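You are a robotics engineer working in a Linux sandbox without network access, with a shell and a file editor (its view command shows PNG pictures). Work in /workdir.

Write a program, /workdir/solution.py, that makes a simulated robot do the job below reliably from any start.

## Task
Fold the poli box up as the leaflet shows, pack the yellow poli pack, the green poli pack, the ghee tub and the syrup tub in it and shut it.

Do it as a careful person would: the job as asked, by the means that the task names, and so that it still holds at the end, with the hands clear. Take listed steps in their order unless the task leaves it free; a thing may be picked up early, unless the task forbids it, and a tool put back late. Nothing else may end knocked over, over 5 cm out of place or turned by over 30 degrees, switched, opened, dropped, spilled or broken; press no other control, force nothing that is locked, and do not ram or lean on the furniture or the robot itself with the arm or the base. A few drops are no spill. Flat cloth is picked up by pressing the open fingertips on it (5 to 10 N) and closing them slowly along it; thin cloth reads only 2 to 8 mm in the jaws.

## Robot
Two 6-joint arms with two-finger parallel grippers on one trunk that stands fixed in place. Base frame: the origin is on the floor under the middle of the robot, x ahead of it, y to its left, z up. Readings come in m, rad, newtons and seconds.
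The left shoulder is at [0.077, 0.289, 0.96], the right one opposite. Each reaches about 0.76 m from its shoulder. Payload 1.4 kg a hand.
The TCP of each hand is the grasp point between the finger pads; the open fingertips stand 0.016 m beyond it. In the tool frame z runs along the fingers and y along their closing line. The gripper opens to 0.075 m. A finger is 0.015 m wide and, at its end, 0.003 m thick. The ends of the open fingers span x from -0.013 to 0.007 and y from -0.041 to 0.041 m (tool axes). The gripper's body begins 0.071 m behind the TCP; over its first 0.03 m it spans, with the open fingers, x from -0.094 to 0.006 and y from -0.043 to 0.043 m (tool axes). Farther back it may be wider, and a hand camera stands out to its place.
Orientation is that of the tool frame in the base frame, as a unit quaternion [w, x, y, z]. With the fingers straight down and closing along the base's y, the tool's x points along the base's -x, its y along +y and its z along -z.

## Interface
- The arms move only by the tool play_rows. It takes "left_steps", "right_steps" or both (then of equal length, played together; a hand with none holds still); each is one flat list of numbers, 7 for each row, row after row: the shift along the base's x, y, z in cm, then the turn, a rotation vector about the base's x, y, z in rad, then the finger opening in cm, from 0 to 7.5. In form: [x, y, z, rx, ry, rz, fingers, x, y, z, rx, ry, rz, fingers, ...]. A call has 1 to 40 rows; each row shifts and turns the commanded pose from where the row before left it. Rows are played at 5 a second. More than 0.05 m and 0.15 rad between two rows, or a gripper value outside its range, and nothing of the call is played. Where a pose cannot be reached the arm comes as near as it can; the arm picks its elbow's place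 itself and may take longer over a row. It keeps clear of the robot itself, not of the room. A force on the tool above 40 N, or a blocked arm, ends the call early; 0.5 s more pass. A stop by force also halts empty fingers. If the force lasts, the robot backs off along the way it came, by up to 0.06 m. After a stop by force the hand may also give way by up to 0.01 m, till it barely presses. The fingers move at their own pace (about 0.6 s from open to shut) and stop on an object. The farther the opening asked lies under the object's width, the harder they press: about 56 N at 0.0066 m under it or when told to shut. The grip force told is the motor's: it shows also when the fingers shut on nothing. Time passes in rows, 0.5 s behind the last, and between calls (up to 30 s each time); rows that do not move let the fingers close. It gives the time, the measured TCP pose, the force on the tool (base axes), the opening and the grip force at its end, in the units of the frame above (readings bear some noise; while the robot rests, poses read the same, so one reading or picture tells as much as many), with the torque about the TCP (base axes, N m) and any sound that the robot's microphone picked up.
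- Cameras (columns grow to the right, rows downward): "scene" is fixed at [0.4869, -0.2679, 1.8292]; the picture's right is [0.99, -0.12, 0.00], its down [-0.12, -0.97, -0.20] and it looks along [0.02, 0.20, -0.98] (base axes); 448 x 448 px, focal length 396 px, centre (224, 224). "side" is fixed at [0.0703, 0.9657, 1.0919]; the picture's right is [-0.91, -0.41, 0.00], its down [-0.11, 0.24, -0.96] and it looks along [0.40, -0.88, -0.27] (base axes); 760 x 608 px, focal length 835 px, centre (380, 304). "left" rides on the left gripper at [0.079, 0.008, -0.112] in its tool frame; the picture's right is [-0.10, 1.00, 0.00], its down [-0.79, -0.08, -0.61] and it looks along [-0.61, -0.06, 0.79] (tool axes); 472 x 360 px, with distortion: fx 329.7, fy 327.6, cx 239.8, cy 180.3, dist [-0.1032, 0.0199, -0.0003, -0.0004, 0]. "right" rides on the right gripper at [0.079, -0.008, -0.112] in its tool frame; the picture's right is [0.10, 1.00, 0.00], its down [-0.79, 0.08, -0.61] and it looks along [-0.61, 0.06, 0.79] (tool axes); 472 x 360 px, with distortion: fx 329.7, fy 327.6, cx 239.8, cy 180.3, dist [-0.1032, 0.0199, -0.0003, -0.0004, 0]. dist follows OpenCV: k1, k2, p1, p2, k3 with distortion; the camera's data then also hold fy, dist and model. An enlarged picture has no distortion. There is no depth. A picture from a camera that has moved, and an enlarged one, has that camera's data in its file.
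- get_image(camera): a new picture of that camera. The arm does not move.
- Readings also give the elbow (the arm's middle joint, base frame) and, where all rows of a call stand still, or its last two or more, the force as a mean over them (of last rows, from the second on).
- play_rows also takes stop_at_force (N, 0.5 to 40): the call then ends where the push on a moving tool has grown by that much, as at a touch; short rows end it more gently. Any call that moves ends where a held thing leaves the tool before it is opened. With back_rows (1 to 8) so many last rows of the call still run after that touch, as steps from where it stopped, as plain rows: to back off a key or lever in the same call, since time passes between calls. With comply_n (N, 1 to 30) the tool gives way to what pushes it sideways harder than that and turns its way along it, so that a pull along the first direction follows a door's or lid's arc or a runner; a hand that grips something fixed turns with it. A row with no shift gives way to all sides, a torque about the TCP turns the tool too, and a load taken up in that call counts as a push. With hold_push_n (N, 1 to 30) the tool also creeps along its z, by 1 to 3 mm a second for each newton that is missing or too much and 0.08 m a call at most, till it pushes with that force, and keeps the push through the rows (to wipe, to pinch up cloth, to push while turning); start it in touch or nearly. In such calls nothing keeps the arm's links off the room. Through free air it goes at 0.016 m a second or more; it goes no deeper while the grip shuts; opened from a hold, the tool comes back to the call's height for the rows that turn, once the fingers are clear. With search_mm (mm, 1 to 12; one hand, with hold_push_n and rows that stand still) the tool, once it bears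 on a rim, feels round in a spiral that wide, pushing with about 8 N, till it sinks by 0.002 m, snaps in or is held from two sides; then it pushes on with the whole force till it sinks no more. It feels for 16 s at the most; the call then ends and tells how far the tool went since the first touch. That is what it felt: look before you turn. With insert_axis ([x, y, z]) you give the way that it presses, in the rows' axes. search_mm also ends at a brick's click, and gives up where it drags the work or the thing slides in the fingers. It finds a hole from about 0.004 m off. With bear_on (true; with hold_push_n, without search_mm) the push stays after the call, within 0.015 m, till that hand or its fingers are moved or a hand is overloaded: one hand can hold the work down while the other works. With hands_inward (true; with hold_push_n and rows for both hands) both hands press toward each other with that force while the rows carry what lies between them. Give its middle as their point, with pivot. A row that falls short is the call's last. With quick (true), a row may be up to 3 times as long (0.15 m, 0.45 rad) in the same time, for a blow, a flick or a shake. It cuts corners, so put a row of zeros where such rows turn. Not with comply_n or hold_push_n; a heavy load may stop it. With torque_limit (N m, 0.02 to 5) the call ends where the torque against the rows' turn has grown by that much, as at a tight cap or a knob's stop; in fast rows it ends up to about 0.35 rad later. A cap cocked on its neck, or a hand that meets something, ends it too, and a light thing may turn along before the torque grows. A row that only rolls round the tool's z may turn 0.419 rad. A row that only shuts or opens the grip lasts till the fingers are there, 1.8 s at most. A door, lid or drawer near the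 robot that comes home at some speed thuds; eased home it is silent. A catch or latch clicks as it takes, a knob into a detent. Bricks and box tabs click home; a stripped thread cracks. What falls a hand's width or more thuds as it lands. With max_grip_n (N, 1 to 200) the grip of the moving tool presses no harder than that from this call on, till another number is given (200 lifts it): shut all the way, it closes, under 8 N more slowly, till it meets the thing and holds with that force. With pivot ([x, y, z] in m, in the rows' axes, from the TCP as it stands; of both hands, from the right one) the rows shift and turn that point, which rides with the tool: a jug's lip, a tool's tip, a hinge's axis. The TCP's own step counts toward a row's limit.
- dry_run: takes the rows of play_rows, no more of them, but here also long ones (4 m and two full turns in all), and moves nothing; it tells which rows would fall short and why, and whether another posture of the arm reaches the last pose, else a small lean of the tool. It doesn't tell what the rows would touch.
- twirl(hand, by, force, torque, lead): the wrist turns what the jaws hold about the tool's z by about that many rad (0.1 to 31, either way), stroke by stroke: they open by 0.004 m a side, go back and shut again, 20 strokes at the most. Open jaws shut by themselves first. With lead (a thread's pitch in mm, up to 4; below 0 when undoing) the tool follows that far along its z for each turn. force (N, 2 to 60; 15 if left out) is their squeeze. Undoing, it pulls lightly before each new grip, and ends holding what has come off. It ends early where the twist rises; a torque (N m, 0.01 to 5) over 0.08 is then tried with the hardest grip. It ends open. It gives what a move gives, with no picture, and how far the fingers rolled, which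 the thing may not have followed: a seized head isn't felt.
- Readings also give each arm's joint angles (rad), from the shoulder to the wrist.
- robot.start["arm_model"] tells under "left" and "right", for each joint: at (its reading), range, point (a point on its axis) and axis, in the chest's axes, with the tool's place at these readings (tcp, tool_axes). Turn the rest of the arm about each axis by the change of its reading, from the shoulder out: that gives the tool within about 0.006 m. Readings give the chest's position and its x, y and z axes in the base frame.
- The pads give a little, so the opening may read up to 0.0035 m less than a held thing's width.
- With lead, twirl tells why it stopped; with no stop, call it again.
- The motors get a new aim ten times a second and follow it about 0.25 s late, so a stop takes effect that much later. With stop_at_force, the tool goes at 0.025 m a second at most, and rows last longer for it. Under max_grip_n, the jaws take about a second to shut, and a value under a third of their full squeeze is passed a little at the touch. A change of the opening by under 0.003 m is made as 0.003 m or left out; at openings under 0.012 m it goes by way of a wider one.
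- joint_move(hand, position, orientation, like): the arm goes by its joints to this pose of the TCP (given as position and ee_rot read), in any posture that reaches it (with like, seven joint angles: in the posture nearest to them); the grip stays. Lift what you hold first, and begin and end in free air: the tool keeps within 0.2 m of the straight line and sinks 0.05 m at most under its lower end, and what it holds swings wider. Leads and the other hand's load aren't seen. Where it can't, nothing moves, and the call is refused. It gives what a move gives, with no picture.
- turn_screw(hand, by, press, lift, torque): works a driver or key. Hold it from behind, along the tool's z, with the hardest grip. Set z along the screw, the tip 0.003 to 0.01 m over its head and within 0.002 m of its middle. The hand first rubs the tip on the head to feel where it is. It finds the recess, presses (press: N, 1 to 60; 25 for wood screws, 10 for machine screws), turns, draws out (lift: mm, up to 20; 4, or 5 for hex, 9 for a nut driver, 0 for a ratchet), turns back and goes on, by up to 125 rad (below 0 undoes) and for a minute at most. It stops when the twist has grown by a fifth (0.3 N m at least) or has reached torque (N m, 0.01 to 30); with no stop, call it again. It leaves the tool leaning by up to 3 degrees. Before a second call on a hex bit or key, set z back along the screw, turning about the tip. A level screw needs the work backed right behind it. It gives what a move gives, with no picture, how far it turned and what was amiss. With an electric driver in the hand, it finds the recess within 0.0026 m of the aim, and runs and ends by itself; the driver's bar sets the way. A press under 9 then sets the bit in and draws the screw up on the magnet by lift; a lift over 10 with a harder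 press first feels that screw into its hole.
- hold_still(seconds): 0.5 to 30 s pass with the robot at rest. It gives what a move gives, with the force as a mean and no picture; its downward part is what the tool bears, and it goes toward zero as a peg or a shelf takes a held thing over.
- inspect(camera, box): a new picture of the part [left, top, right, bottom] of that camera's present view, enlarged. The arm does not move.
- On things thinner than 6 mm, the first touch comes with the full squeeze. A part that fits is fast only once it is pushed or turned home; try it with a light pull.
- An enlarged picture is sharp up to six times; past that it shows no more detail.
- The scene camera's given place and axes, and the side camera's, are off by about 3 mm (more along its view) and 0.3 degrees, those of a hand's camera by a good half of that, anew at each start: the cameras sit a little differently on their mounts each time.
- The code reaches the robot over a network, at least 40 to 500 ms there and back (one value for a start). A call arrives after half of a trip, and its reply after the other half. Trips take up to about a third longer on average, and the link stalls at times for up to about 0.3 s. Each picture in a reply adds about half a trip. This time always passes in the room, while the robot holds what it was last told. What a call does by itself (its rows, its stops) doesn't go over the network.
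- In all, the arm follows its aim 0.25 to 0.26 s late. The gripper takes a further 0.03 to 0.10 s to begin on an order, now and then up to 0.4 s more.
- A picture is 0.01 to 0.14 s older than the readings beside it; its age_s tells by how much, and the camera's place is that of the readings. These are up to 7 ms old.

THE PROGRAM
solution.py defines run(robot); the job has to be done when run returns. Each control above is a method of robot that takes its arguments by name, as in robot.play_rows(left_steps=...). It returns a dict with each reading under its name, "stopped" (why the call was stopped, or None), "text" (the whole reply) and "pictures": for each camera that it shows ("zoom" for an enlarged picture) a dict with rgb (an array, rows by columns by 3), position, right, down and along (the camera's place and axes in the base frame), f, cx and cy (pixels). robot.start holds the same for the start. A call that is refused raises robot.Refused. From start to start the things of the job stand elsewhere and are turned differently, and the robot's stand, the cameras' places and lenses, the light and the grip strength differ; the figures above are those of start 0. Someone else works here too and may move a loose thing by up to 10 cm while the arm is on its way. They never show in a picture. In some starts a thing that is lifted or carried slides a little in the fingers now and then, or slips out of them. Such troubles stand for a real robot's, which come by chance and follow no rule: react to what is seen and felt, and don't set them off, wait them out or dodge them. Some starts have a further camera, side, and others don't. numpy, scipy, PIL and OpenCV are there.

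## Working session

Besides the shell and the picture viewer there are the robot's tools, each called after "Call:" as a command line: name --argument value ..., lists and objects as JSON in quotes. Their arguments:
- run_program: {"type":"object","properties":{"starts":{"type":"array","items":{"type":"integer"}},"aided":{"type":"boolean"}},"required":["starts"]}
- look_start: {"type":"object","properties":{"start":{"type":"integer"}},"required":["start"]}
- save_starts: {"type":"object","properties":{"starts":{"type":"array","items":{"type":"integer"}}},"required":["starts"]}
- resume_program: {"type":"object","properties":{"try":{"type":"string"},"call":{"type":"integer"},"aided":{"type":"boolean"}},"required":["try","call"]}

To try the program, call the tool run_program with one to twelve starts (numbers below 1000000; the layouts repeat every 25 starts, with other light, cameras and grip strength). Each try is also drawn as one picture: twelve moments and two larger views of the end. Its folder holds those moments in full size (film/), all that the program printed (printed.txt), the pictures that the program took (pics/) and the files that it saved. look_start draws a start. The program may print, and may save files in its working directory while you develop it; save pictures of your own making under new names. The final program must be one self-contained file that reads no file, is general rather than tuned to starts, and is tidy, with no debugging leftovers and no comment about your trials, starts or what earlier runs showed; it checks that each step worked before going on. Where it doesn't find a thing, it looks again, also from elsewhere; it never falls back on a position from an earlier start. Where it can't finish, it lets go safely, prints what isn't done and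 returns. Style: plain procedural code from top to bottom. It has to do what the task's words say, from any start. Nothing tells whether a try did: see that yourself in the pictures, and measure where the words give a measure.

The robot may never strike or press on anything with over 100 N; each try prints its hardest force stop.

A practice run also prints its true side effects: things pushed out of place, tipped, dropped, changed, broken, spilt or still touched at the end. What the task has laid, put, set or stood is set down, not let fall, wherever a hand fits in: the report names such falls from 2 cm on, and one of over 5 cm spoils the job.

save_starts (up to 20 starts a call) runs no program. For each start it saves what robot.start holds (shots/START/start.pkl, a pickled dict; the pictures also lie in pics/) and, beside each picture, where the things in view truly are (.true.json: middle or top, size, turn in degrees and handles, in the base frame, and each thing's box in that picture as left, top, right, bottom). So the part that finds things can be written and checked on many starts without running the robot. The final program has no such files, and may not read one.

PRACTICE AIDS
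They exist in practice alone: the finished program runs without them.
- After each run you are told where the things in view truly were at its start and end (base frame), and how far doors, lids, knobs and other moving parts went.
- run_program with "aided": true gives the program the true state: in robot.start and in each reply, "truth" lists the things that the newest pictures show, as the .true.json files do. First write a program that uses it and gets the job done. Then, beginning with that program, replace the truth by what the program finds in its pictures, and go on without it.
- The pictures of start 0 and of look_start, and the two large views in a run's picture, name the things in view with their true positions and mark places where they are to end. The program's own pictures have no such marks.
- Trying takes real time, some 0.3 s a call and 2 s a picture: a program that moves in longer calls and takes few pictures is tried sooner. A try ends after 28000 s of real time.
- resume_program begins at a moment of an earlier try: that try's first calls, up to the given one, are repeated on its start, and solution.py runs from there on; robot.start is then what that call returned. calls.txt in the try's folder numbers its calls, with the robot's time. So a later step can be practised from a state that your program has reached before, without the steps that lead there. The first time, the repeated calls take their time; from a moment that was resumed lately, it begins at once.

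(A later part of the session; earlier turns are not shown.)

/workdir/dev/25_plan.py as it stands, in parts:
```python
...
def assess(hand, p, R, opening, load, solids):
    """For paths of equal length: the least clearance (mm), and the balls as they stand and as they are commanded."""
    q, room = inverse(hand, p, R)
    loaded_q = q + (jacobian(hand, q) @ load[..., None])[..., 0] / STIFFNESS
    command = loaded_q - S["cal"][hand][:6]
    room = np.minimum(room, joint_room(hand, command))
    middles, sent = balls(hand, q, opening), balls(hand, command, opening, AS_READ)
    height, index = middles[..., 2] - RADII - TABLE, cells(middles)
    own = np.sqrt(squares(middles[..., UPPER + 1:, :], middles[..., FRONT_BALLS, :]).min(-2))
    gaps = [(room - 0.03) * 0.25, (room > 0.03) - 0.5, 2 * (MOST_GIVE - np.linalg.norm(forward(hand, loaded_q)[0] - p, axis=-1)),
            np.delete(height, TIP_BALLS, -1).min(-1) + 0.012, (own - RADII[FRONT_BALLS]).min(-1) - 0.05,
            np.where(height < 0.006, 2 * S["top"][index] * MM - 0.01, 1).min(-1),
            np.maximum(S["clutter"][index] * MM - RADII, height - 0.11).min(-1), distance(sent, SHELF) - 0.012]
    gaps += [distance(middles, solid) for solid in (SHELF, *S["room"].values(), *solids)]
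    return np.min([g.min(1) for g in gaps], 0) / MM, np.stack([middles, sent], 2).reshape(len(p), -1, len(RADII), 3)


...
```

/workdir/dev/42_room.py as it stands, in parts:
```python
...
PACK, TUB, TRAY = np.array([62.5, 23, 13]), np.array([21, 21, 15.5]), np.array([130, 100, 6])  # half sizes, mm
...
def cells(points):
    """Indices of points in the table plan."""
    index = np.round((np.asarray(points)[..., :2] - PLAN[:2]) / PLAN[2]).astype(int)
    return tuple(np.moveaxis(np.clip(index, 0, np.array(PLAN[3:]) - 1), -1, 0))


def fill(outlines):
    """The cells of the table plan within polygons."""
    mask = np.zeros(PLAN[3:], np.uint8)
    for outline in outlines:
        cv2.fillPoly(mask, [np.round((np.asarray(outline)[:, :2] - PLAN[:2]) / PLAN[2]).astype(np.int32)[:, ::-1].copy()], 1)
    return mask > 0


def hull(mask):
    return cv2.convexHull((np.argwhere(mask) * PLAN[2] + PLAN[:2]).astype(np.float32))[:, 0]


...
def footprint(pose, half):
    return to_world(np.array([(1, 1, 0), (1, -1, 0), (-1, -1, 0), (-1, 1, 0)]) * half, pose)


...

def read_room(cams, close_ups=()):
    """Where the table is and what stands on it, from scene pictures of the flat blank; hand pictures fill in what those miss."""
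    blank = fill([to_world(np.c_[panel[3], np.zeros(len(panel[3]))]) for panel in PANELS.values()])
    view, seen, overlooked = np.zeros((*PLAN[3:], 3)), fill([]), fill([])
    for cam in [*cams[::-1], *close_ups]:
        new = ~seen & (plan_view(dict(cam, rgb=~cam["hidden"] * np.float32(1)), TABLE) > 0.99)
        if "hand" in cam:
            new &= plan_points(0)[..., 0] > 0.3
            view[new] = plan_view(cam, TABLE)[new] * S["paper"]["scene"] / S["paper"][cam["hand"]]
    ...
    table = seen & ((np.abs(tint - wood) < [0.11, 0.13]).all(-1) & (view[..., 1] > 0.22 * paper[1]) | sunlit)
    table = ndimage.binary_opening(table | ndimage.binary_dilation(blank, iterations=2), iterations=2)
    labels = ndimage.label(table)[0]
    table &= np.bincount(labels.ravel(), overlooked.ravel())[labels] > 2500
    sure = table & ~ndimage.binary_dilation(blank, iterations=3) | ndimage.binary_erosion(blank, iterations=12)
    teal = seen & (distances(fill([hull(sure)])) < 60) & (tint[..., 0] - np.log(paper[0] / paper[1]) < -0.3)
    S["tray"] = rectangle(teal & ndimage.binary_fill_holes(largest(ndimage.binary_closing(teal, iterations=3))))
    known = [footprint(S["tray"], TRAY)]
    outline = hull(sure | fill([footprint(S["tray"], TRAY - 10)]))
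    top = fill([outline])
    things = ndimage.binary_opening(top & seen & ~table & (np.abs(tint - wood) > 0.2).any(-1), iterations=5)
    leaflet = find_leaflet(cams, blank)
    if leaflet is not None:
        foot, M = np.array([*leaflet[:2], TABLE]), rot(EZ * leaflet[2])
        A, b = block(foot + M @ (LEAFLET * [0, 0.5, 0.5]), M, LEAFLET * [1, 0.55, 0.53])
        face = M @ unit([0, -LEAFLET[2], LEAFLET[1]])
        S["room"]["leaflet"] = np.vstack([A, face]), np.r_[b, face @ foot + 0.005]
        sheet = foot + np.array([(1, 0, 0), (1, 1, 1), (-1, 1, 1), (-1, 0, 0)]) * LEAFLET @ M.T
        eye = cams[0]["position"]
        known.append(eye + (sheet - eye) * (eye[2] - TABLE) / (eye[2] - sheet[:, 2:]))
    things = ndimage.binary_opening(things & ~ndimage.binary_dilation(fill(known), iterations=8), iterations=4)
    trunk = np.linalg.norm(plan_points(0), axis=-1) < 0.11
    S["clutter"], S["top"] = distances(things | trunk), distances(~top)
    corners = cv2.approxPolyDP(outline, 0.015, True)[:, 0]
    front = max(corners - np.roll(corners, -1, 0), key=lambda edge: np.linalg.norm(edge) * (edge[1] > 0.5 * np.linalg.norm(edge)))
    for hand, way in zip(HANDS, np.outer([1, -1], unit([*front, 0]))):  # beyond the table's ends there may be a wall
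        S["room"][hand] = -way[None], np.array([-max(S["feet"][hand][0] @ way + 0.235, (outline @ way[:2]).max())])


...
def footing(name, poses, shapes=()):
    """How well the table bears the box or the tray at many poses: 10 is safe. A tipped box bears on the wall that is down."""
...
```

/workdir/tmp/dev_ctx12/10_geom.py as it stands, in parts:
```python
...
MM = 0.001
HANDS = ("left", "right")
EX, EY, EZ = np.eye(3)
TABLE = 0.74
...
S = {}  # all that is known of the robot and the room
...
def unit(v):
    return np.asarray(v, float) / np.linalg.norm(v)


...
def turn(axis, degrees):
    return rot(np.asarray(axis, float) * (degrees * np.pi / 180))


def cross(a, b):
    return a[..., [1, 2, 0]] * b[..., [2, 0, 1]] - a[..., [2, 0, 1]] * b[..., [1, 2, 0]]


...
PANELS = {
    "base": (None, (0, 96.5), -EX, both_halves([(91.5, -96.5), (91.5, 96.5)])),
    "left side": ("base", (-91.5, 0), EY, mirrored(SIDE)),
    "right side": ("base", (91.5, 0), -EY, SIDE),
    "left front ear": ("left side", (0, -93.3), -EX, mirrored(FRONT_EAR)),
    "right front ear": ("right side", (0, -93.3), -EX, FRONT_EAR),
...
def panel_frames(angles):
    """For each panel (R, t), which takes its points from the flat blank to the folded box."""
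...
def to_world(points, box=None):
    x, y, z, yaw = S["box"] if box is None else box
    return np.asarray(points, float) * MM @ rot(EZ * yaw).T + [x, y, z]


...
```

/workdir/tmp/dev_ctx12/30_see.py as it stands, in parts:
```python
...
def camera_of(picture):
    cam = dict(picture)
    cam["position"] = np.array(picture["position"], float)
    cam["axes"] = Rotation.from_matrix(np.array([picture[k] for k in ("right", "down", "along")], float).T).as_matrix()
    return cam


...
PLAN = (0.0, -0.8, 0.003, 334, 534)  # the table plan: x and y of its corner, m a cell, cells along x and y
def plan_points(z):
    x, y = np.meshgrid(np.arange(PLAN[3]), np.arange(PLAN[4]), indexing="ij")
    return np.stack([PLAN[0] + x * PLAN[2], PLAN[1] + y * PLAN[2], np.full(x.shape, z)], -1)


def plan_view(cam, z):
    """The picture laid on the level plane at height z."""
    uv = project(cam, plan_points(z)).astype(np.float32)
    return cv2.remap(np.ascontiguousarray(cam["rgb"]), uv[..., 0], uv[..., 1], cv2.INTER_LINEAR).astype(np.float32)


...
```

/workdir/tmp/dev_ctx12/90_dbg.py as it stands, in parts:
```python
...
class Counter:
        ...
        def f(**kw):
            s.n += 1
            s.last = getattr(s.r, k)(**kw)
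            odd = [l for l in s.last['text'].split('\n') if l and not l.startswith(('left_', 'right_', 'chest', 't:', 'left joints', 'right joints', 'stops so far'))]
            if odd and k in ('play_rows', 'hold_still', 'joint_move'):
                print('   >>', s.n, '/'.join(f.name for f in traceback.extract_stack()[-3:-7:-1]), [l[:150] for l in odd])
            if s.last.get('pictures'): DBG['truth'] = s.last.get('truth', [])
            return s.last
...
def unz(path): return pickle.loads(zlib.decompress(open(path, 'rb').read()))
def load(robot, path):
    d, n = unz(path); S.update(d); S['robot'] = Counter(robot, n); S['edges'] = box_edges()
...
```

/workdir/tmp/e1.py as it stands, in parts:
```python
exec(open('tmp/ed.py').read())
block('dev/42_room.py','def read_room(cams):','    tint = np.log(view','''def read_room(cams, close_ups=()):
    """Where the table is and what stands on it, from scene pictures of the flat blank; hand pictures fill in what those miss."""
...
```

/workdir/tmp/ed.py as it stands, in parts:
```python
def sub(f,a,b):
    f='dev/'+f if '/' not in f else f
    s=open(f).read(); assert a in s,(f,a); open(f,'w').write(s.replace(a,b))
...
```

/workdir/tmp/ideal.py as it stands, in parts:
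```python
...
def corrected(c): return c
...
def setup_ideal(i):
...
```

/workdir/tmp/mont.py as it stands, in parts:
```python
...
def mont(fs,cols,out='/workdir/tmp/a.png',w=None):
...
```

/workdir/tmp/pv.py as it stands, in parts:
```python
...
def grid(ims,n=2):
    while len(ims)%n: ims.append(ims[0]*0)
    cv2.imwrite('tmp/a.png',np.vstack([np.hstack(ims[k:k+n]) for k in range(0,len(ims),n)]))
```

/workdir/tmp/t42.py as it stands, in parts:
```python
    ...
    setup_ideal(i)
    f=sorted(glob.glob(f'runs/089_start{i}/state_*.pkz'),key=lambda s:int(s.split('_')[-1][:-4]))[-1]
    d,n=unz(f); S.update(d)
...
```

```bash
cd /workdir; cat > tmp/pc.py <<'E'
import sys,glob; sys.path.insert(0,'/workdir/tmp'); from mont import mont
def pic(run,n):
    calls=[int(l.split()[0]) for l in open(f'/workdir/runs/{run}/calls.txt') if 'inspect' in l or 'get_image' in l]
    fs=[f for f in sorted(glob.glob(f'/workdir/runs/{run}/pics/*.png'),key=lambda f:int(f.split('/')[-1].split('_')[0])) if '/000_' not in f]
    return fs[len(fs)-len(calls)+calls.index(n)]
if __name__=='__main__':
    fs=[];run=None
    for a in sys.argv[2:]:
        if a.endswith('.png'): fs.append(a)
        elif '_' in a: run=a
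        else: fs.append(pic(run,int(a)))
    mont(fs,int(sys.argv[1]))
E
python3 tmp/pc.py 3 090_start100 121 123 137 090_start109 198 200 214
```

```text
(no output)
```

View /workdir/tmp/a.png

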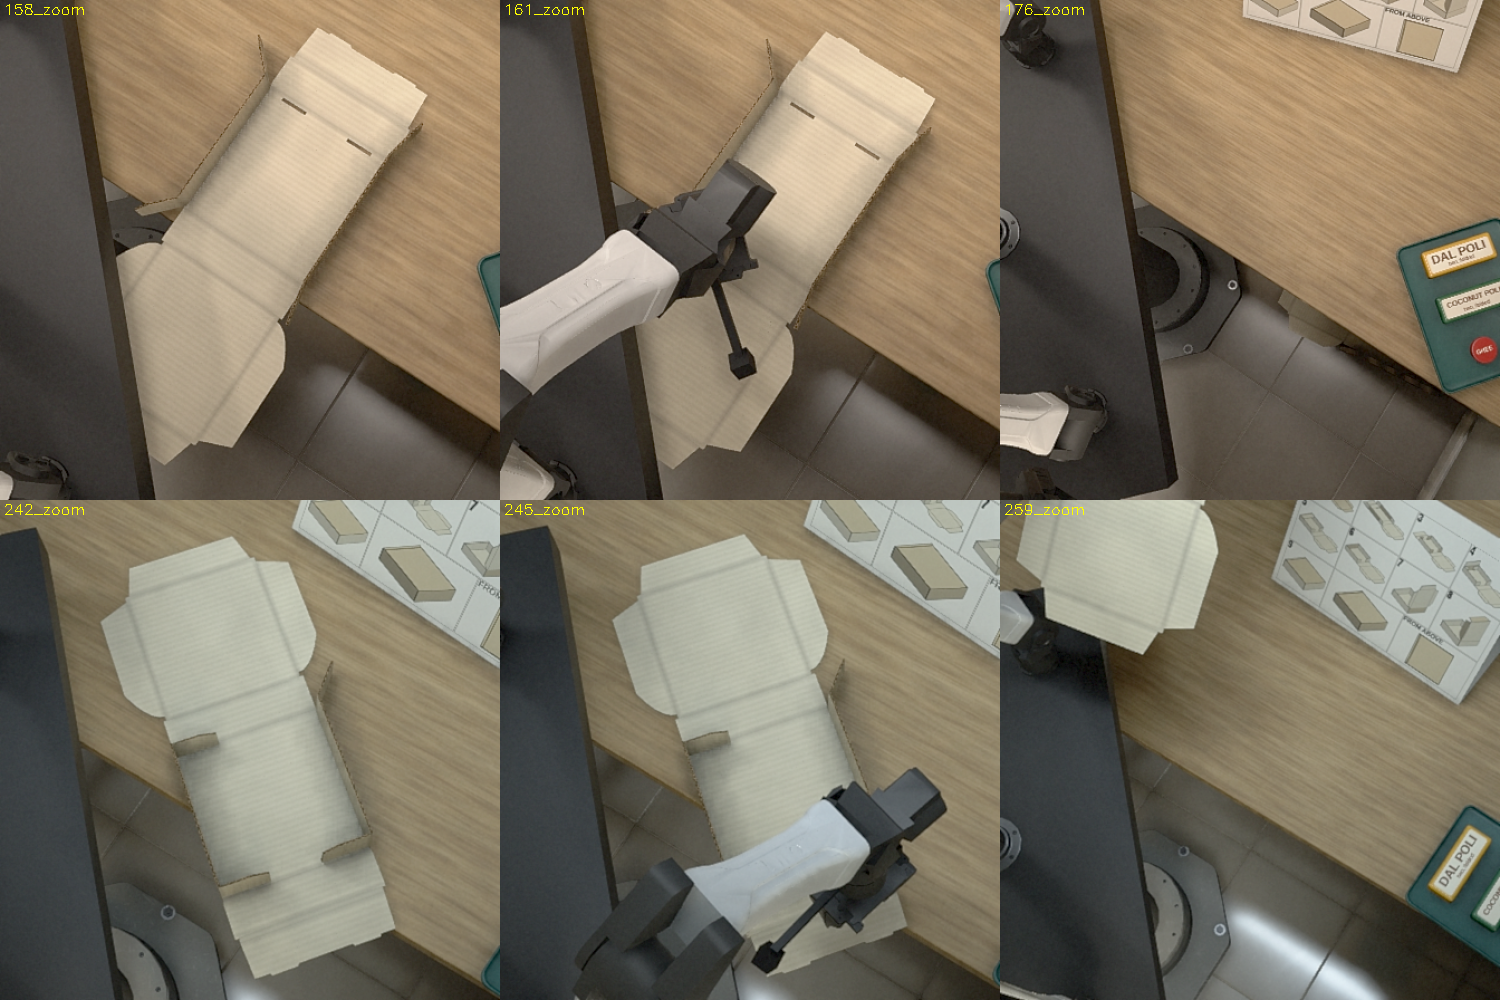

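```bash
cd /workdir; cat > tmp/t46.py <<'E'
exec(open('/workdir/tmp/pv.py').read())
ims=[]
for run,n,pt in (('090_start100',121,(0,125)),('090_start109',198,(0,-180)),('090_start103',174,(-60,190)),('090_start105',177,(-60,190))):
    setup_ideal(0); d,_=unz(f'runs/{run}/state_{n}.pkz'); S.update(d)
    if '103' in run: S['box']=np.array([.389,.147,.74,np.radians(164)])
    if '105' in run: S['box']=np.array([.469,.047,.74,np.radians(131)])
    v=plan_view(corrected(S['scene']),TABLE).astype(np.uint8)[...,::-1].copy()
    cv2.drawContours(v,cv2.findContours(np.uint8(S['top']>0),cv2.RETR_LIST,cv2.CHAIN_APPROX_NONE)[0],-1,(0,255,0),1)
    for k,(R,t) in panel_frames(S['angles']).items():
        p=to_world(np.c_[PANELS[k][3],np.zeros(len(PANELS[k][3]))]@R.T+t); cv2.polylines(v,[np.round((p[:,:2]-PLAN[:2])/PLAN[2]).astype(np.int32)[:,::-1].copy()],True,(255,255,0),1)
    c=cells(to_world([*pt,0])); cv2.circle(v,(int(c[1]),int(c[0])),3,(0,0,255),-1); print(run,S['top'][c],S['box'][2],footing('box',S['box'][None]))
    ims.append(np.ascontiguousarray(v[::-1,::-1]))
grid(ims)
E
OMP_NUM_THREADS=1 python3 tmp/t46.py
```

```text
090_start100 6.5906997 0.7403357602590391 [10.1]
090_start109 4.2 0.7410861069478024 [16.8]
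090_start103 0.0 0.74 [14.3]
090_start105 0.0 0.74 [25.5]
```

View /workdir/tmp/a.png

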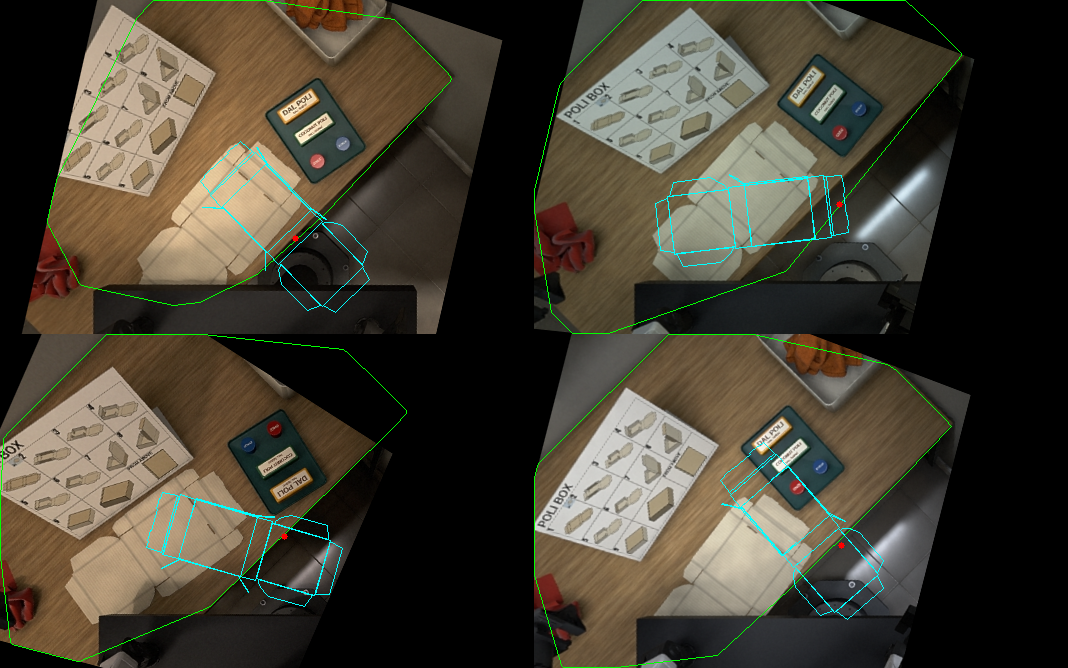

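```bash
cd /workdir; python3 - <<'E'
exec(open('/workdir/tmp/ed.py').read())
sub('dev/42_room.py','''    outline = hull(sure | fill([footprint(S["tray"], TRAY - 10)]))
    top = fill([outline])
''','''    inward, edge = front_edge(table, overlooked & ~ndimage.binary_dilation(blank | fill(known), iterations=3))
    outline = hull((sure | fill([footprint(S["tray"], TRAY - 10)])) & (plan_points(0) @ inward > edge))
    top = fill([outline])
''')
sub('dev/42_room.py','''    corners = cv2.approxPolyDP(outline, 0.015, True)[:, 0]
    front = max(corners - np.roll(corners, -1, 0), key=lambda edge: np.linalg.norm(edge) * (edge[1] > 0.5 * np.linalg.norm(edge)))
    for hand, way in zip(HANDS, np.outer([1, -1], unit([*front, 0]))):''','''    for hand, way in zip(HANDS, np.outer([1, -1], cross(EZ, inward))):''')
sub('dev/42_room.py','''def read_room(cams''','''def front_edge(table, seen):
    """The line before the robot where the cells that look like table begin: its normal, and how far off it is."""
    points, votes, best = plan_points(0)[seen], table[seen] * 2.0 - 1, (0, EX, 0)
    for degrees in np.arange(-65, 65, 0.5):
        inward = turn(EZ, degrees) @ EX
        sums = np.cumsum(np.histogram(points @ inward, 250, (-0.1, 0.4), weights=votes)[0])
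        steps = sums[30:] - 2 * sums[15:-15] + sums[:-30]
        best = max(best, (steps.max(), inward, 0.002 * (steps.argmax() + 16) - 0.1), key=lambda entry: entry[0])
    return best[1], best[2] + 0.004


def read_room(cams''')
sub('dev/25_plan.py','''np.where(height < 0.006, 2 * S["top"][index] * MM - 0.01, 1).min(-1),''','''np.where(height < 0.012, 2 * S["top"][index] * MM - 0.016, 1).min(-1),''')
E
cat > tmp/t47.py <<'E'
exec(open('/workdir/tmp/pv.py').read())
ims=[]
for run in sorted(glob.glob('runs/090_start*'))+sorted(glob.glob('runs/082_start*')):
    f=sorted(glob.glob(run+'/state_*.pkz'),key=lambda s:int(s.split('_')[-1][:-4]))[0]
    setup_ideal(0); d,_=unz(f); S.update(d); old=S['top']>0; oldw=S['room']['right'][0][0]
    import json; from PIL import Image
    c=json.load(open(run+'/pics/000_scene.json')); c['rgb']=np.array(Image.open(run+'/pics/000_scene.png').convert('RGB')); c=camera_of(c); c['hidden']=c['rgb'].max(2)<0
    S['room']={}; read_room([corrected(S['scene'])])
    v=plan_view(corrected(S['scene']),TABLE).astype(np.uint8)[...,::-1].copy()
    for m,col in((old,(0,0,255)),(S['top']>0,(0,255,0))): cv2.drawContours(v,cv2.findContours(np.uint8(m),cv2.RETR_LIST,cv2.CHAIN_APPROX_NONE)[0],-1,col,1)
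    w=S['room']['right'][0][0]; print(run[5:],'%.1f %.1f'%(np.degrees(np.arctan2(w[0],w[1])),np.degrees(np.arctan2(oldw[0],oldw[1]))),end='; ')
    v=np.ascontiguousarray(v[::-1,::-1][100:,150:500]); cv2.putText(v,run[5:],(3,14),0,.5,(255,0,255),1); ims.append(v)
grid(ims,4)
E
OMP_NUM_THREADS=1 python3 tmp/t47.py
```

```text
090_start100 -45.0 -47.0; 090_start101 0.0 0.2; 090_start102 -45.0 -44.8; 090_start103 -45.0 -45.0; 090_start104 0.0 -0.2; 090_start105 -45.5 -44.4; 090_start106 -45.0 -45.3; 090_start107 0.0 0.6; 090_start108 0.5 1.0; 090_start109 -46.0 -51.1; 090_start110 0.5 0.0; 090_start111 -45.0 -48.3; 082_start0 -45.0 0.0; 082_start1 -0.5 0.0; 082_start10 0.0 0.0; 082_start13 -45.5 0.0; 082_start2 -45.0 0.0; 082_start23 -45.5 0.0; 082_start3 -44.5 0.0; 082_start5 -45.5 0.0; 
```

View /workdir/tmp/a.png

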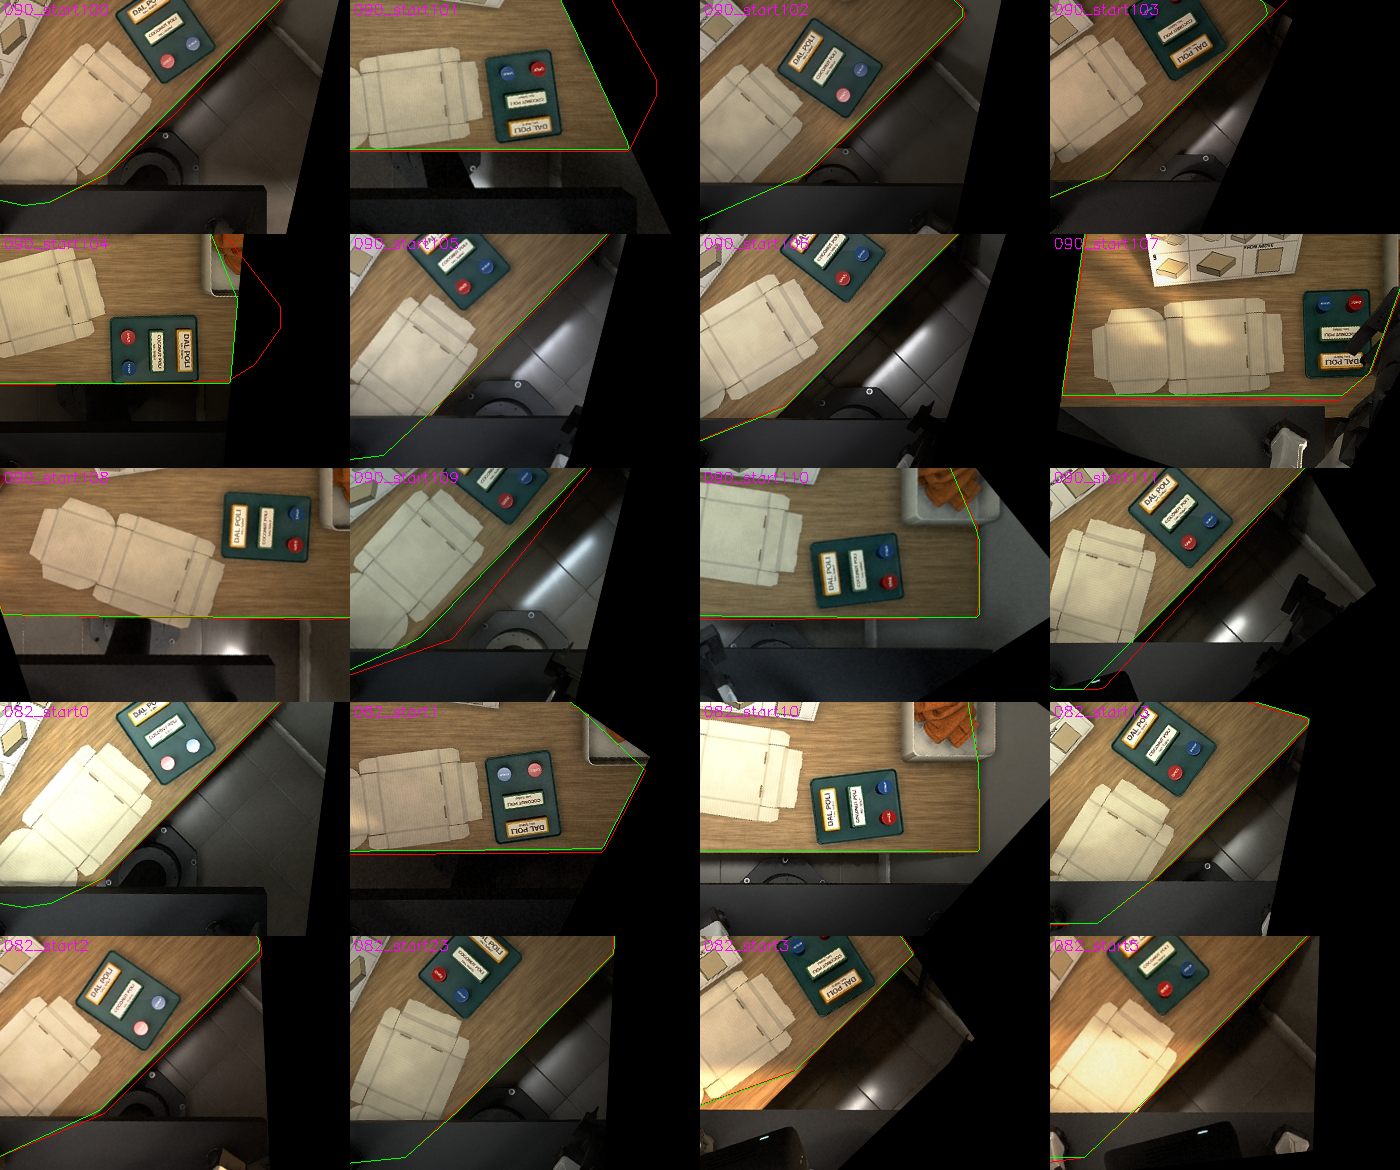

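```bash
cd /workdir; for s in 101 108; do echo "=== $s"; tmp/L runs/090_start$s/log.txt | grep -v 'hardest press' | sed -n '/== pack/,$p' | cut -c1-200; done; cat dev/65_shut.py
```

```text
=== 101
== pack the goods
 see YPP #372 q1.00 d[2, -4, 0] err[-1, 1, 0]
pack yellow poli pack r c0 [-390, -13, 14] t0 r-102 r c0 [-50, 9, 13] t0 r-108 0 (0, 3)
 see YPP #374 right q0.95 d[0, -4, 0] err[-1, -2, 1]
 see box #383 q0.94 d[0, 0, 0] err[-1, -1, 0] LF=60(46)
 see YPP #384 q1.00 d[-2, 3, -1] err[-2, 0, 0]
 see GPP #385 q0.70 d[2, -4, 0] err[0, 1, 1]
pack green poli pack r c4 [-329, -65, 14] t14 r-91 r c0 [4, 9, 13] t14 r-101 14 (14, 3)
 see GPP #387 right q0.88 d[1, -3, 0] err[0, -1, 1]
 see box #396 q0.96 d[0, 0, 0] err[-1, -1, 0] LF=60(46)
 see GPP #397 q0.75 d[-2, 3, 0] err[-1, 0, 0]
 see GT #398 q0.85 d[2, -1, 0] err[-1, -2, -90]
 slide box [504, 0, 56] -> [444, -20, 36]
 see box #408 q0.93 d[7, 4, 0] err[-1, -1, 0] LF=60(46)
 slide tray [375, -303, 15] -> [375, -303, 15]
 see GT #409 q0.86 d[-1, 0, 0] err[-1, -2, -90]
pack ghee tub r c6 [-170, -264, 14] t25 r-19 r c0 [54, 45, 13] t18 r5 -25 (-25, 3)
 see GT #411 right q0.82 d[3, 2, 0] err[1, 0, -90]
 see box #420 q0.95 d[0, 0, 0] err[-1, -1, 0] LF=47(46)
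 see GT #421 q0.80 d[-5, -2, 0] err[-4, -2, 0]
 see ST #422 q0.71 d[2, -2, 0] err[-1, -1, -90]
pack syrup tub r c4 [-140, -180, 14] t14 r-7 r c0 [54, -27, 13] t14 r-2 -14 (-14, 3)
 see ST #424 right q0.68 d[3, 2, 0] err[1, 1, -90]
 see box #433 q0.95 d[0, 0, 0] err[-1, -1, 0] 
 see ST #434 q0.71 d[-4, -3, 0] err[-3, -2, 0]
@434 stage pack the goods t=1580 real=1183
== shut the box
shut_lid BW=88 L=93 LF=87
 ready [451, -16, 35] merit -inf r c12 [-30, 127, 190] t20 r16 l c3 [0, 103, 38] t26 r50
 work lag [-5 0 3] F [ 8 -3 -9]
 see box #447 q0.15 NO d[0, 0, 0] err[-44, 50, 21] BW=33 L=10 LF=46
 see box #448 WIDE q0.84 d[43, -51, -21] err[-1, -1, 0] BW=57 L=45 LF=23
 see box #449 q0.96 d[0, 0, 0] err[-1, -1, 0] BW=55 L=46 LF=25
shut_lid BW=88 L=93 LF=87
 slide box [494, -67, 14] -> [494, -27, 34]
 see box #459 q0.97 d[6, -1, -2] err[-1, -1, 0] 
 ready [500, -28, 32] merit 42 r c12 [-30, 10, 183] t20 r0 l c3 [0, 103, 38] t26 r47 cpu 8
 work lag [25 53 72] F [ 9 -2 -27]
 work lag [30 51 72] F [ 7 -1 -26]
 work lag [33 50 73] F [ 10 -2 -25]
 see box #473 q0.41 NO d[0, 0, 0] err[-42, 92, 2] BW=54 L=48 LF=24
 see box #474 WIDE q0.87 d[41, -92, -3] err[-1, 0, 0] BW=49 L=56 RLW=86 LF=57
 see box #475 q0.95 d[0, 0, 0] err[-1, 0, 0] BW=55 L=49 LLW=85 RLW=86 LF=75
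shut_lid BW=88 L=93 LF=87
setback: there is no room for it
 see tray #476 q0.80 d[-6, -5, 1]
 see box #477 q0.94 d[0, 0, 0] err[-1, 0, 0] BW=54 L=49 LF=74
shut_lid BW=88 L=93 LF=87
 ready [541, -120, 30] merit 50 r c12 [-30, 7, 182] t20 r-9 l c12 [-30, 103, 38] t29 r82 cpu 5
 work lag [25 43 75] F [ 14 -5 -26]
 work lag [28 50 74] F [ 11 -5 -26]
 work lag [29 50 74] F [ 13 -6 -26]
 see box #491 q0.34 NO d[0, 0, 0] err[-38, 101, 4] BW=54 L=49 LF=74
 see box #492 WIDE q0.68 d[26, -72, -4] err[-12, 29, 0] LS=84 BW=92 L=12 LF=76
 see box #493 q0.48 NO d[0, 0, 0] err[-12, 29, 0] BW=54 L=49 LF=74
shut_lid BW=88 L=93 LF=87
setback: there is no room for it
 see tray #494 q0.77 d[-8, -6, 2]
 see box #495 q0.67 d[6, -14, 0] err[-5, 15, 0] BW=72 L=34 LF=26
shut_lid BW=88 L=93 LF=87
 ready [574, -206, 26] merit 51 r c12 [-30, -9, 184] t20 r-17 l c12 [0, 103, 38] t29 r98 cpu 5
 work lag [20 33 65] F [ 16 -8 -23]
 work lag [-7 82 27] F [ 9 -8 -16]
 work lag [-10 80 28] F [ 8 -8 -17]
 see box #511 q0.32 NO d[0, 0, 0] err[-14, 33, -1] BW=72 L=34 LF=26
 see box #512 WIDE q0.62 d[69, -138, 1] err[54, -105, 0] LS=89 BW=64 L=-1 LF=73
 see box #513 q0.63 d[-1, 2, 0] err[53, -103, 0] LS=89 RBE=84 BW=65 L=-1 LF=70
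Stopped, as the lid does not stay shut - not done: shut the box
 slide tray [362, -314, 18] -> [402, -174, 8]
 see tray #523 q0.76 d[-6, 1, -2]
END 523 real 1700 LS=89 RS=93 LFE=90 RFE=90 LBE=90 RBE=84 FW=90 WT=90 IW=90 BW=65 L=-1 LLW=84 RLW=88 LF=70
=== 108
== pack the goods
 see YPP #460 q0.97 d[1, 1, 1] err[6, -4, -1]
pack yellow poli pack r c4 [-64, -355, 14] t14 r-3 r c0 [0, -41, 13] t14 r8 -14 (-14, 0)
 see YPP #462 right q0.96 d[-1, -1, 1] err[5, -5, 0]
 see box #471 q0.97 d[0, 0, 0] err[8, -6, 0] 
 see YPP #472 q1.00 d[-3, -1, 0] err[7, -6, 1]
 see GPP #473 q0.58 d[0, -2, 0] err[8, -4, -1]
pack green poli pack r c4 [-99, -427, 14] t14 r-12 r c0 [0, 13, 13] t14 r14 -14 (-14, 0)
 see GPP #475 right q0.87 d[-3, -2, 0] err[4, -6, 0]
 see box #484 q0.96 d[0, 0, 0] err[8, -6, 0] 
 see GPP #485 q0.76 d[0, 0, 0] err[8, -6, 0]
 see GT #486 q0.96 d[1, 0, 0] err[4, -8, 90]
pack ghee tub r c0 [-182, -485, 14] t0 r-110 r c0 [-36, 63, 13] t0 r106 0 (0, 0)
 see GT #488 right q0.92 d[2, 3, 0] err[6, -5, 90]
 see box #498 q0.95 d[0, 0, 0] err[8, -6, 0] 
 see GT #499 q0.64 d[-4, 1, 0] err[6, -4, 0]
 see ST #500 q0.78 d[1, 0, 0] err[6, -8, 90]
 slide box [449, -9, 24] -> [449, -29, 24]
 see box #510 q0.96 d[2, 7, 2] err[8, -6, 0] 
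 slide tray [527, -447, 87] -> [507, -427, 77]
 see tray #520 q0.98 d[1, -3, 1]
 see ST #521 q0.78 d[0, 1, 0] err[5, -8, 90]
pack syrup tub r c0 [-139, -484, 14] t0 r102 r c0 [36, 63, 13] t0 r101 0 (0, 0)
 see ST #523 right q0.82 d[1, 0, 0] err[6, -8, 90]
 see box #532 q0.97 d[0, 0, 0] err[8, -6, 0] 
 see ST #533 q0.72 d[-6, 5, 0] err[7, -4, -30]
@533 stage pack the goods t=1971 real=1457
== shut the box
shut_lid BW=88 L=93 LF=87
 slide box [451, -22, 26] -> [471, 18, 136]
 see box #543 q0.95 d[6, -4, 1] err[8, -6, 0] 
 ready [476, 14, 137] merit 44 l c12 [30, 122, 192] t20 r4 r c3 [0, 103, 38] t26 r59 cpu 6
 work lag [5 2 7] F [ 0 -4 -11]
 see box #556 q0.42 NO d[0, 0, 0] err[-50, -63, -10] BW=35 L=10 LF=44
 see box #557 WIDE q0.58 d[60, 56, 11] err[11, -7, 0] BW=52 L=63 LF=96
 see box #558 q0.94 d[-3, 2, 0] err[8, -5, 0] BW=53 L=51 LLW=96 RLW=83 LF=31
shut_lid BW=88 L=93 LF=87
 slide box [534, 72, 147] -> [354, 152, 177]
 see box #568 q0.95 d[9, 2, 2] err[8, -5, 0] LLW=92
 ready [363, 154, 179] merit 44 l c2 [30, 9, 179] t1 r24 r c4 [30, 103, 38] t26 r65 cpu 8
 >> 575 work/shut_lid ['stopped in row 39 (left hand): the force on the tool passed its limit at 41 N
setback: stopped in row 39 (left hand): the force on the tool passed its limit at 41 N
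 see tray #587 q0.98 d[0, 0, 0]
 see box #588 q0.52 NO d[0, 0, 0] err[1, -47, 3] BW=54 L=49 LF=32(49)
 see box #589 WIDE q0.81 d[8, 42, -3] err[9, -5, 0] BW=56 L=50 LLW=79 LF=42(49)
 see box #590 q0.82 d[0, 0, 0] err[9, -6, 0] BW=55 L=50 LLW=80 LF=40(49)
shut_lid BW=88 L=93 LF=87
 ready [371, 195, 176] merit 45 l c2 [30, 3, 180] t5 r16 r c12 [30, 103, 38] t29 r69
 work lag [-1 65 57] F [ -2 2 -35]
 work lag [-1 66 55] F [ 0 4 -33]
 work lag [-3 67 55] F [ 0 4 -33]
 see box #604 q0.48 NO d[0, 0, 0] err[-2, -83, 1] BW=55 L=50 RLW=84(89) LF=40(49)
 see box #605 WIDE q0.54 NO d[0, 0, 0] err[-2, -83, 1] BW=55 L=50 RLW=84(89) LF=40(49)
 see box #608 left WIDE q0.47 NO d[0, 0, 0] err[-2, -83, 1] BW=55 L=50(55) LLW=80(89) RLW=84(89) LF=40(53)
 see box #611 left WIDE q0.69 d[9, 74, -1] err[7, -8, 0] LS=93(91) BW=58(49) L=52(53) LLW=80(89) RLW=84(89) LF=85(49)
 see box #612 q0.85 d[2, 3, 0] err[8, -5, 0] RS=92 BW=53 L=47 RLW=82(89) LF=74(49)
shut_lid BW=88 L=93 LF=87
 ready [381, 273, 175] merit 48 l c2 [-30, 13, 181] t1 r2 r c3 [0, 103, 38] t26 r-108
 work lag [ 2 62 60] F [ 1 -1 -32]
 work lag [ 1 61 60] F [ 3 3 -32]
 work lag [ 2 63 60] F [ 1 2 -32]
 see box #628 q0.56 NO d[0, 0, 0] err[1, -77, -3] BW=53 L=47(53) RLW=82(89) LF=74(50)
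 see box #629 WIDE q0.56 NO d[0, 0, 0] err[1, -77, -3] BW=53 L=47(53) RLW=82(89) LF=74(50)
 see box #632 left WIDE q0.49 NO d[0, 0, 0] err[1, -77, -3] BW=53(51) L=47(53) LLW=82(89) RLW=82(89) LF=74(50)
 see box #635 left WIDE q0.99 d[3, 64, 2] err[4, -14, -1] RBE=99(90) BW=29(49) L=54(51) LLW=82(89) RLW=82(89) LF=76(50)
 see box #636 q0.94 d[4, 8, 0] err[9, -5, -1] BW=51 L=49(51) LLW=89 RLW=82(89) LF=68(50)
shut_lid BW=88 L=93 LF=87
 ready [389, 345, 177] merit 51 l c2 [-30, 15, 181] t1 r-5 r c11 [0, 103, 38] t29 r-109
 >> 644 work/shut_lid ['stopped in row 14 (left hand): the force on the tool passed its limit at 40 N
setback: stopped in row 14 (left hand): the force on the tool passed its limit at 40 N
 see tray #656 q0.98 d[0, 0, 0]
 see box #657 q0.75 d[2, -6, -2] err[8, -27, 0] BW=80 L=24(51) LLW=84 RLW=82(91) LF=87(50)
shut_lid BW=88 L=93 LF=87
 ready [391, 338, 175] merit 50 l c2 [-30, -12, 183] t1 r-10 r c11 [0, 103, 38] t29 r-106
 work lag [ 8 55 65] F [ 2 0 -35]
 work lag [ 9 55 64] F [ -1 1 -34]
 work lag [12 56 63] F [ 0 2 -33]
 see box #673 q0.53 NO d[0, 0, 0] err[8, -76, -2] BW=80 L=24(53) RLW=82(90) LF=87(51)
 see box #674 WIDE q0.68 d[0, 30, 1] err[8, -46, -1] BW=100 L=6(53) RLW=82(90) LF=87(51)
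 see box #675 q0.77 d[-1, 1, 0] err[7, -45, 0] BW=100 L=13(53) RLW=82(90) LF=87(51)
Stopped, as the lid does not stay shut - not done: shut the box
 slide tray [508, -430, 78] -> [528, -450, 88]
 see tray #685 q0.97 d[0, -5, 0]
END 685 real 2154 LS=92 RS=94 LFE=90 RFE=90 LBE=90 RBE=88 FW=90 WT=90 IW=90 BW=100 L=13 LLW=84 RLW=82 LF=87


# ---------------------------------------------------------------- shutting

def shut_stroke(x, flip, lean, side):
    """The open fingers straddle the lid's end: the rear one draws the lid down, the front one tucks the flap in."""
    rest = S["angles"]["back wall"] + S["angles"]["lid"]

    def pose(total, length, pitch, off=0.0, down=0.0, tuck=0.0):
        point, normal = on_lid(x, length, lid_state(total))
        axes = turn(EX, pitch) @ turn(EY, side) @ facing(EY, flip)
        tip = point - normal * (off + 1.5)
        held = tool(tip, axes, 75, (0, flip * 39, TIP), normal * down)
        return (*held[:3], held[3] + exerting(held, tip - 78 * flip * axes[:, 1], np.cross(EX, -normal) * -tuck)[3])

    def tucking(low):
        inward = [pose(low, 129, low - 162, down=2), pose(low, 116, low - 160, down=2, tuck=7)]
        inward += [pose(total, 104, total - 158, down=2.5, tuck=11) for total in np.linspace(low, 172, 3)]
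        return inward + [pose(172, 106, 8, down=3), pose(173, 132, 2, down=4), pose(176, 132, 0, down=6), pose(180, 132, 0, down=8)]

    draw, low = [], np.clip(rest, 160, 166)
    for total in np.linspace(rest, low, 8):
        pitch = np.interp(total, (60, 160), (lean, -2))
        overhang = np.radians(max(0.0, pitch + 90 - total))
        draw.append(pose(total, np.interp(total, (110, 160), (183 - 30 * np.cos(overhang), 150)), pitch, 30 * np.sin(overhang), 0.5))
    spare = on_panel("lid flap", (0, 367.5, 0))[1] - to_box(draw[0][0] + draw[0][1][:, 2] * TIP * MM)[1] + 37.5
    return [displaced(draw[0], box_axes()[:, 1] * spare / 2 * MM)] + draw, tucking(low), tucking(166)


def backing_options():
    options = []
    for x in (-30, 0, 30):
        for lean in (0, 8, 16):
            for side in (-25, 0, 25):
                for roll in (-30, 0, 30, 150, 180, 210):
                    axes = turn(EX, -lean) @ turn(EY, side) @ turn(EZ, roll) @ DOWN
                    pose = tool((x, 103, 38), axes, 0, force=-EY * 10)
                    options += [(max(0, lean - 8) + abs(side) / 8 + (roll % 180 > 0), hand, [pose], (0, 1, 3)) for hand in HANDS]
    return options


def shut_job():
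    works = []
    for x in (-30, 0, 30):
        for flip in (-1, 1):
            for lean in (-12, 0, 15):
                for side in (-20, 0, 20):
                    draw, tuck, _ = strokes = shut_stroke(x, flip, lean, side)
                    works += [(max(lean, 0) / 3 + abs(side) / 2 + abs(x) / 15, hand, [draw[0], draw[3], draw[5], *tuck[:5:2], tuck[-1]], strokes) for hand in HANDS]
    rest = S["angles"]["back wall"] + S["angles"]["lid"]
    return works, [], backing_options, [], *[lid_state(a) for a in np.linspace(rest, 180, 5)]


def shut_lid(hand, strokes, hold):
    draw, tuck, again = strokes
    backing, rest = (*hold[2][0][:3], NO_LOAD), dict(S["angles"])
    behind = displaced(backing, box_axes()[:, 1] * 0.02)
    travel(hand, draw[0], 200, "box")
    move(hand, *draw[1:], step=10)
    trail = np.clip((true_pose(hand)[0] - draw[-1][0])[2], -0.002, 0.008)
    S["angles"].update(lid_state(160))
    travel(other(hand), behind, 110)
    S["angles"] = rest
    move(other(hand), backing, step=5)
    for poses in (tuck, again, again):
        work(hand, [displaced(pose, -EZ * trail) for pose in poses], hold)
        if (true_pose(hand)[0] - poses[-1][0])[2] < 0.01:  # else the flap stands on the front wall
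            break
    move(hand, (*tuck[-1][:3], NO_LOAD), raised(tuck[-1], 110), step=6)
    move(other(hand), backing, behind, step=5)


def flush_job():
    """One fingertip presses the lid down till the other one comes to rest on the front wall."""
    works = []
    for flip in (-1, 1):
        for lean in (-35, -18, 0, 18, 35):
            axes = turn(EY, lean) @ facing(EY, flip)
            poses = [tool((0, -78, z + abs(lean) / 12), axes, 28, force=-EZ * force) for z, force in ((100, 0), (52, 2), (51, 14))]
            works += [(abs(lean) / 3, hand, poses, poses) for hand in HANDS]
    return works, []


def shut_box():
    for _ in range(6):
        ajar = 180 - S["angles"]["back wall"] - S["angles"]["lid"]
        if ajar < 3:
            return
        attempt(*((flush_job, press_down) if ajar < 8 else (shut_job, shut_lid)), {"back wall": 88.0, "lid": 93.0, "lid flap": 87.0}, 44)
    raise Trouble("the lid does not stay shut")


def tray_home():
    """Put the tray back where it stood; if the box is in the way, slide that off first."""
    def off(poses):
        return np.linalg.norm((poses - S["home"]) * WAY, axis=-1)

    for _ in range(4):
        if off(S["tray"]) < 0.018:
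            return
        try:
            trays, _, route = ways("tray")
            if off(trays).min() > 0.025:
                boxes, lengths, route = ways("box")
                lane = distances(fill([footprint(S["tray"] + (S["home"] - S["tray"]) * s, TRAY) for s in np.linspace(0, 1, 9)]))
                room = np.minimum(lane[cells(placed(shape_of("box"), boxes))].min(1), 25)
                slide("box", best_route(boxes, room - 30 * lengths, route))
            else:
                slide("tray", route(S["home"]))
        except Setback as reason:
            recover(reason)
            look_at("box")
    if off(S["tray"]) > 0.04:
        raise Trouble("the tray is not back in its place")
```

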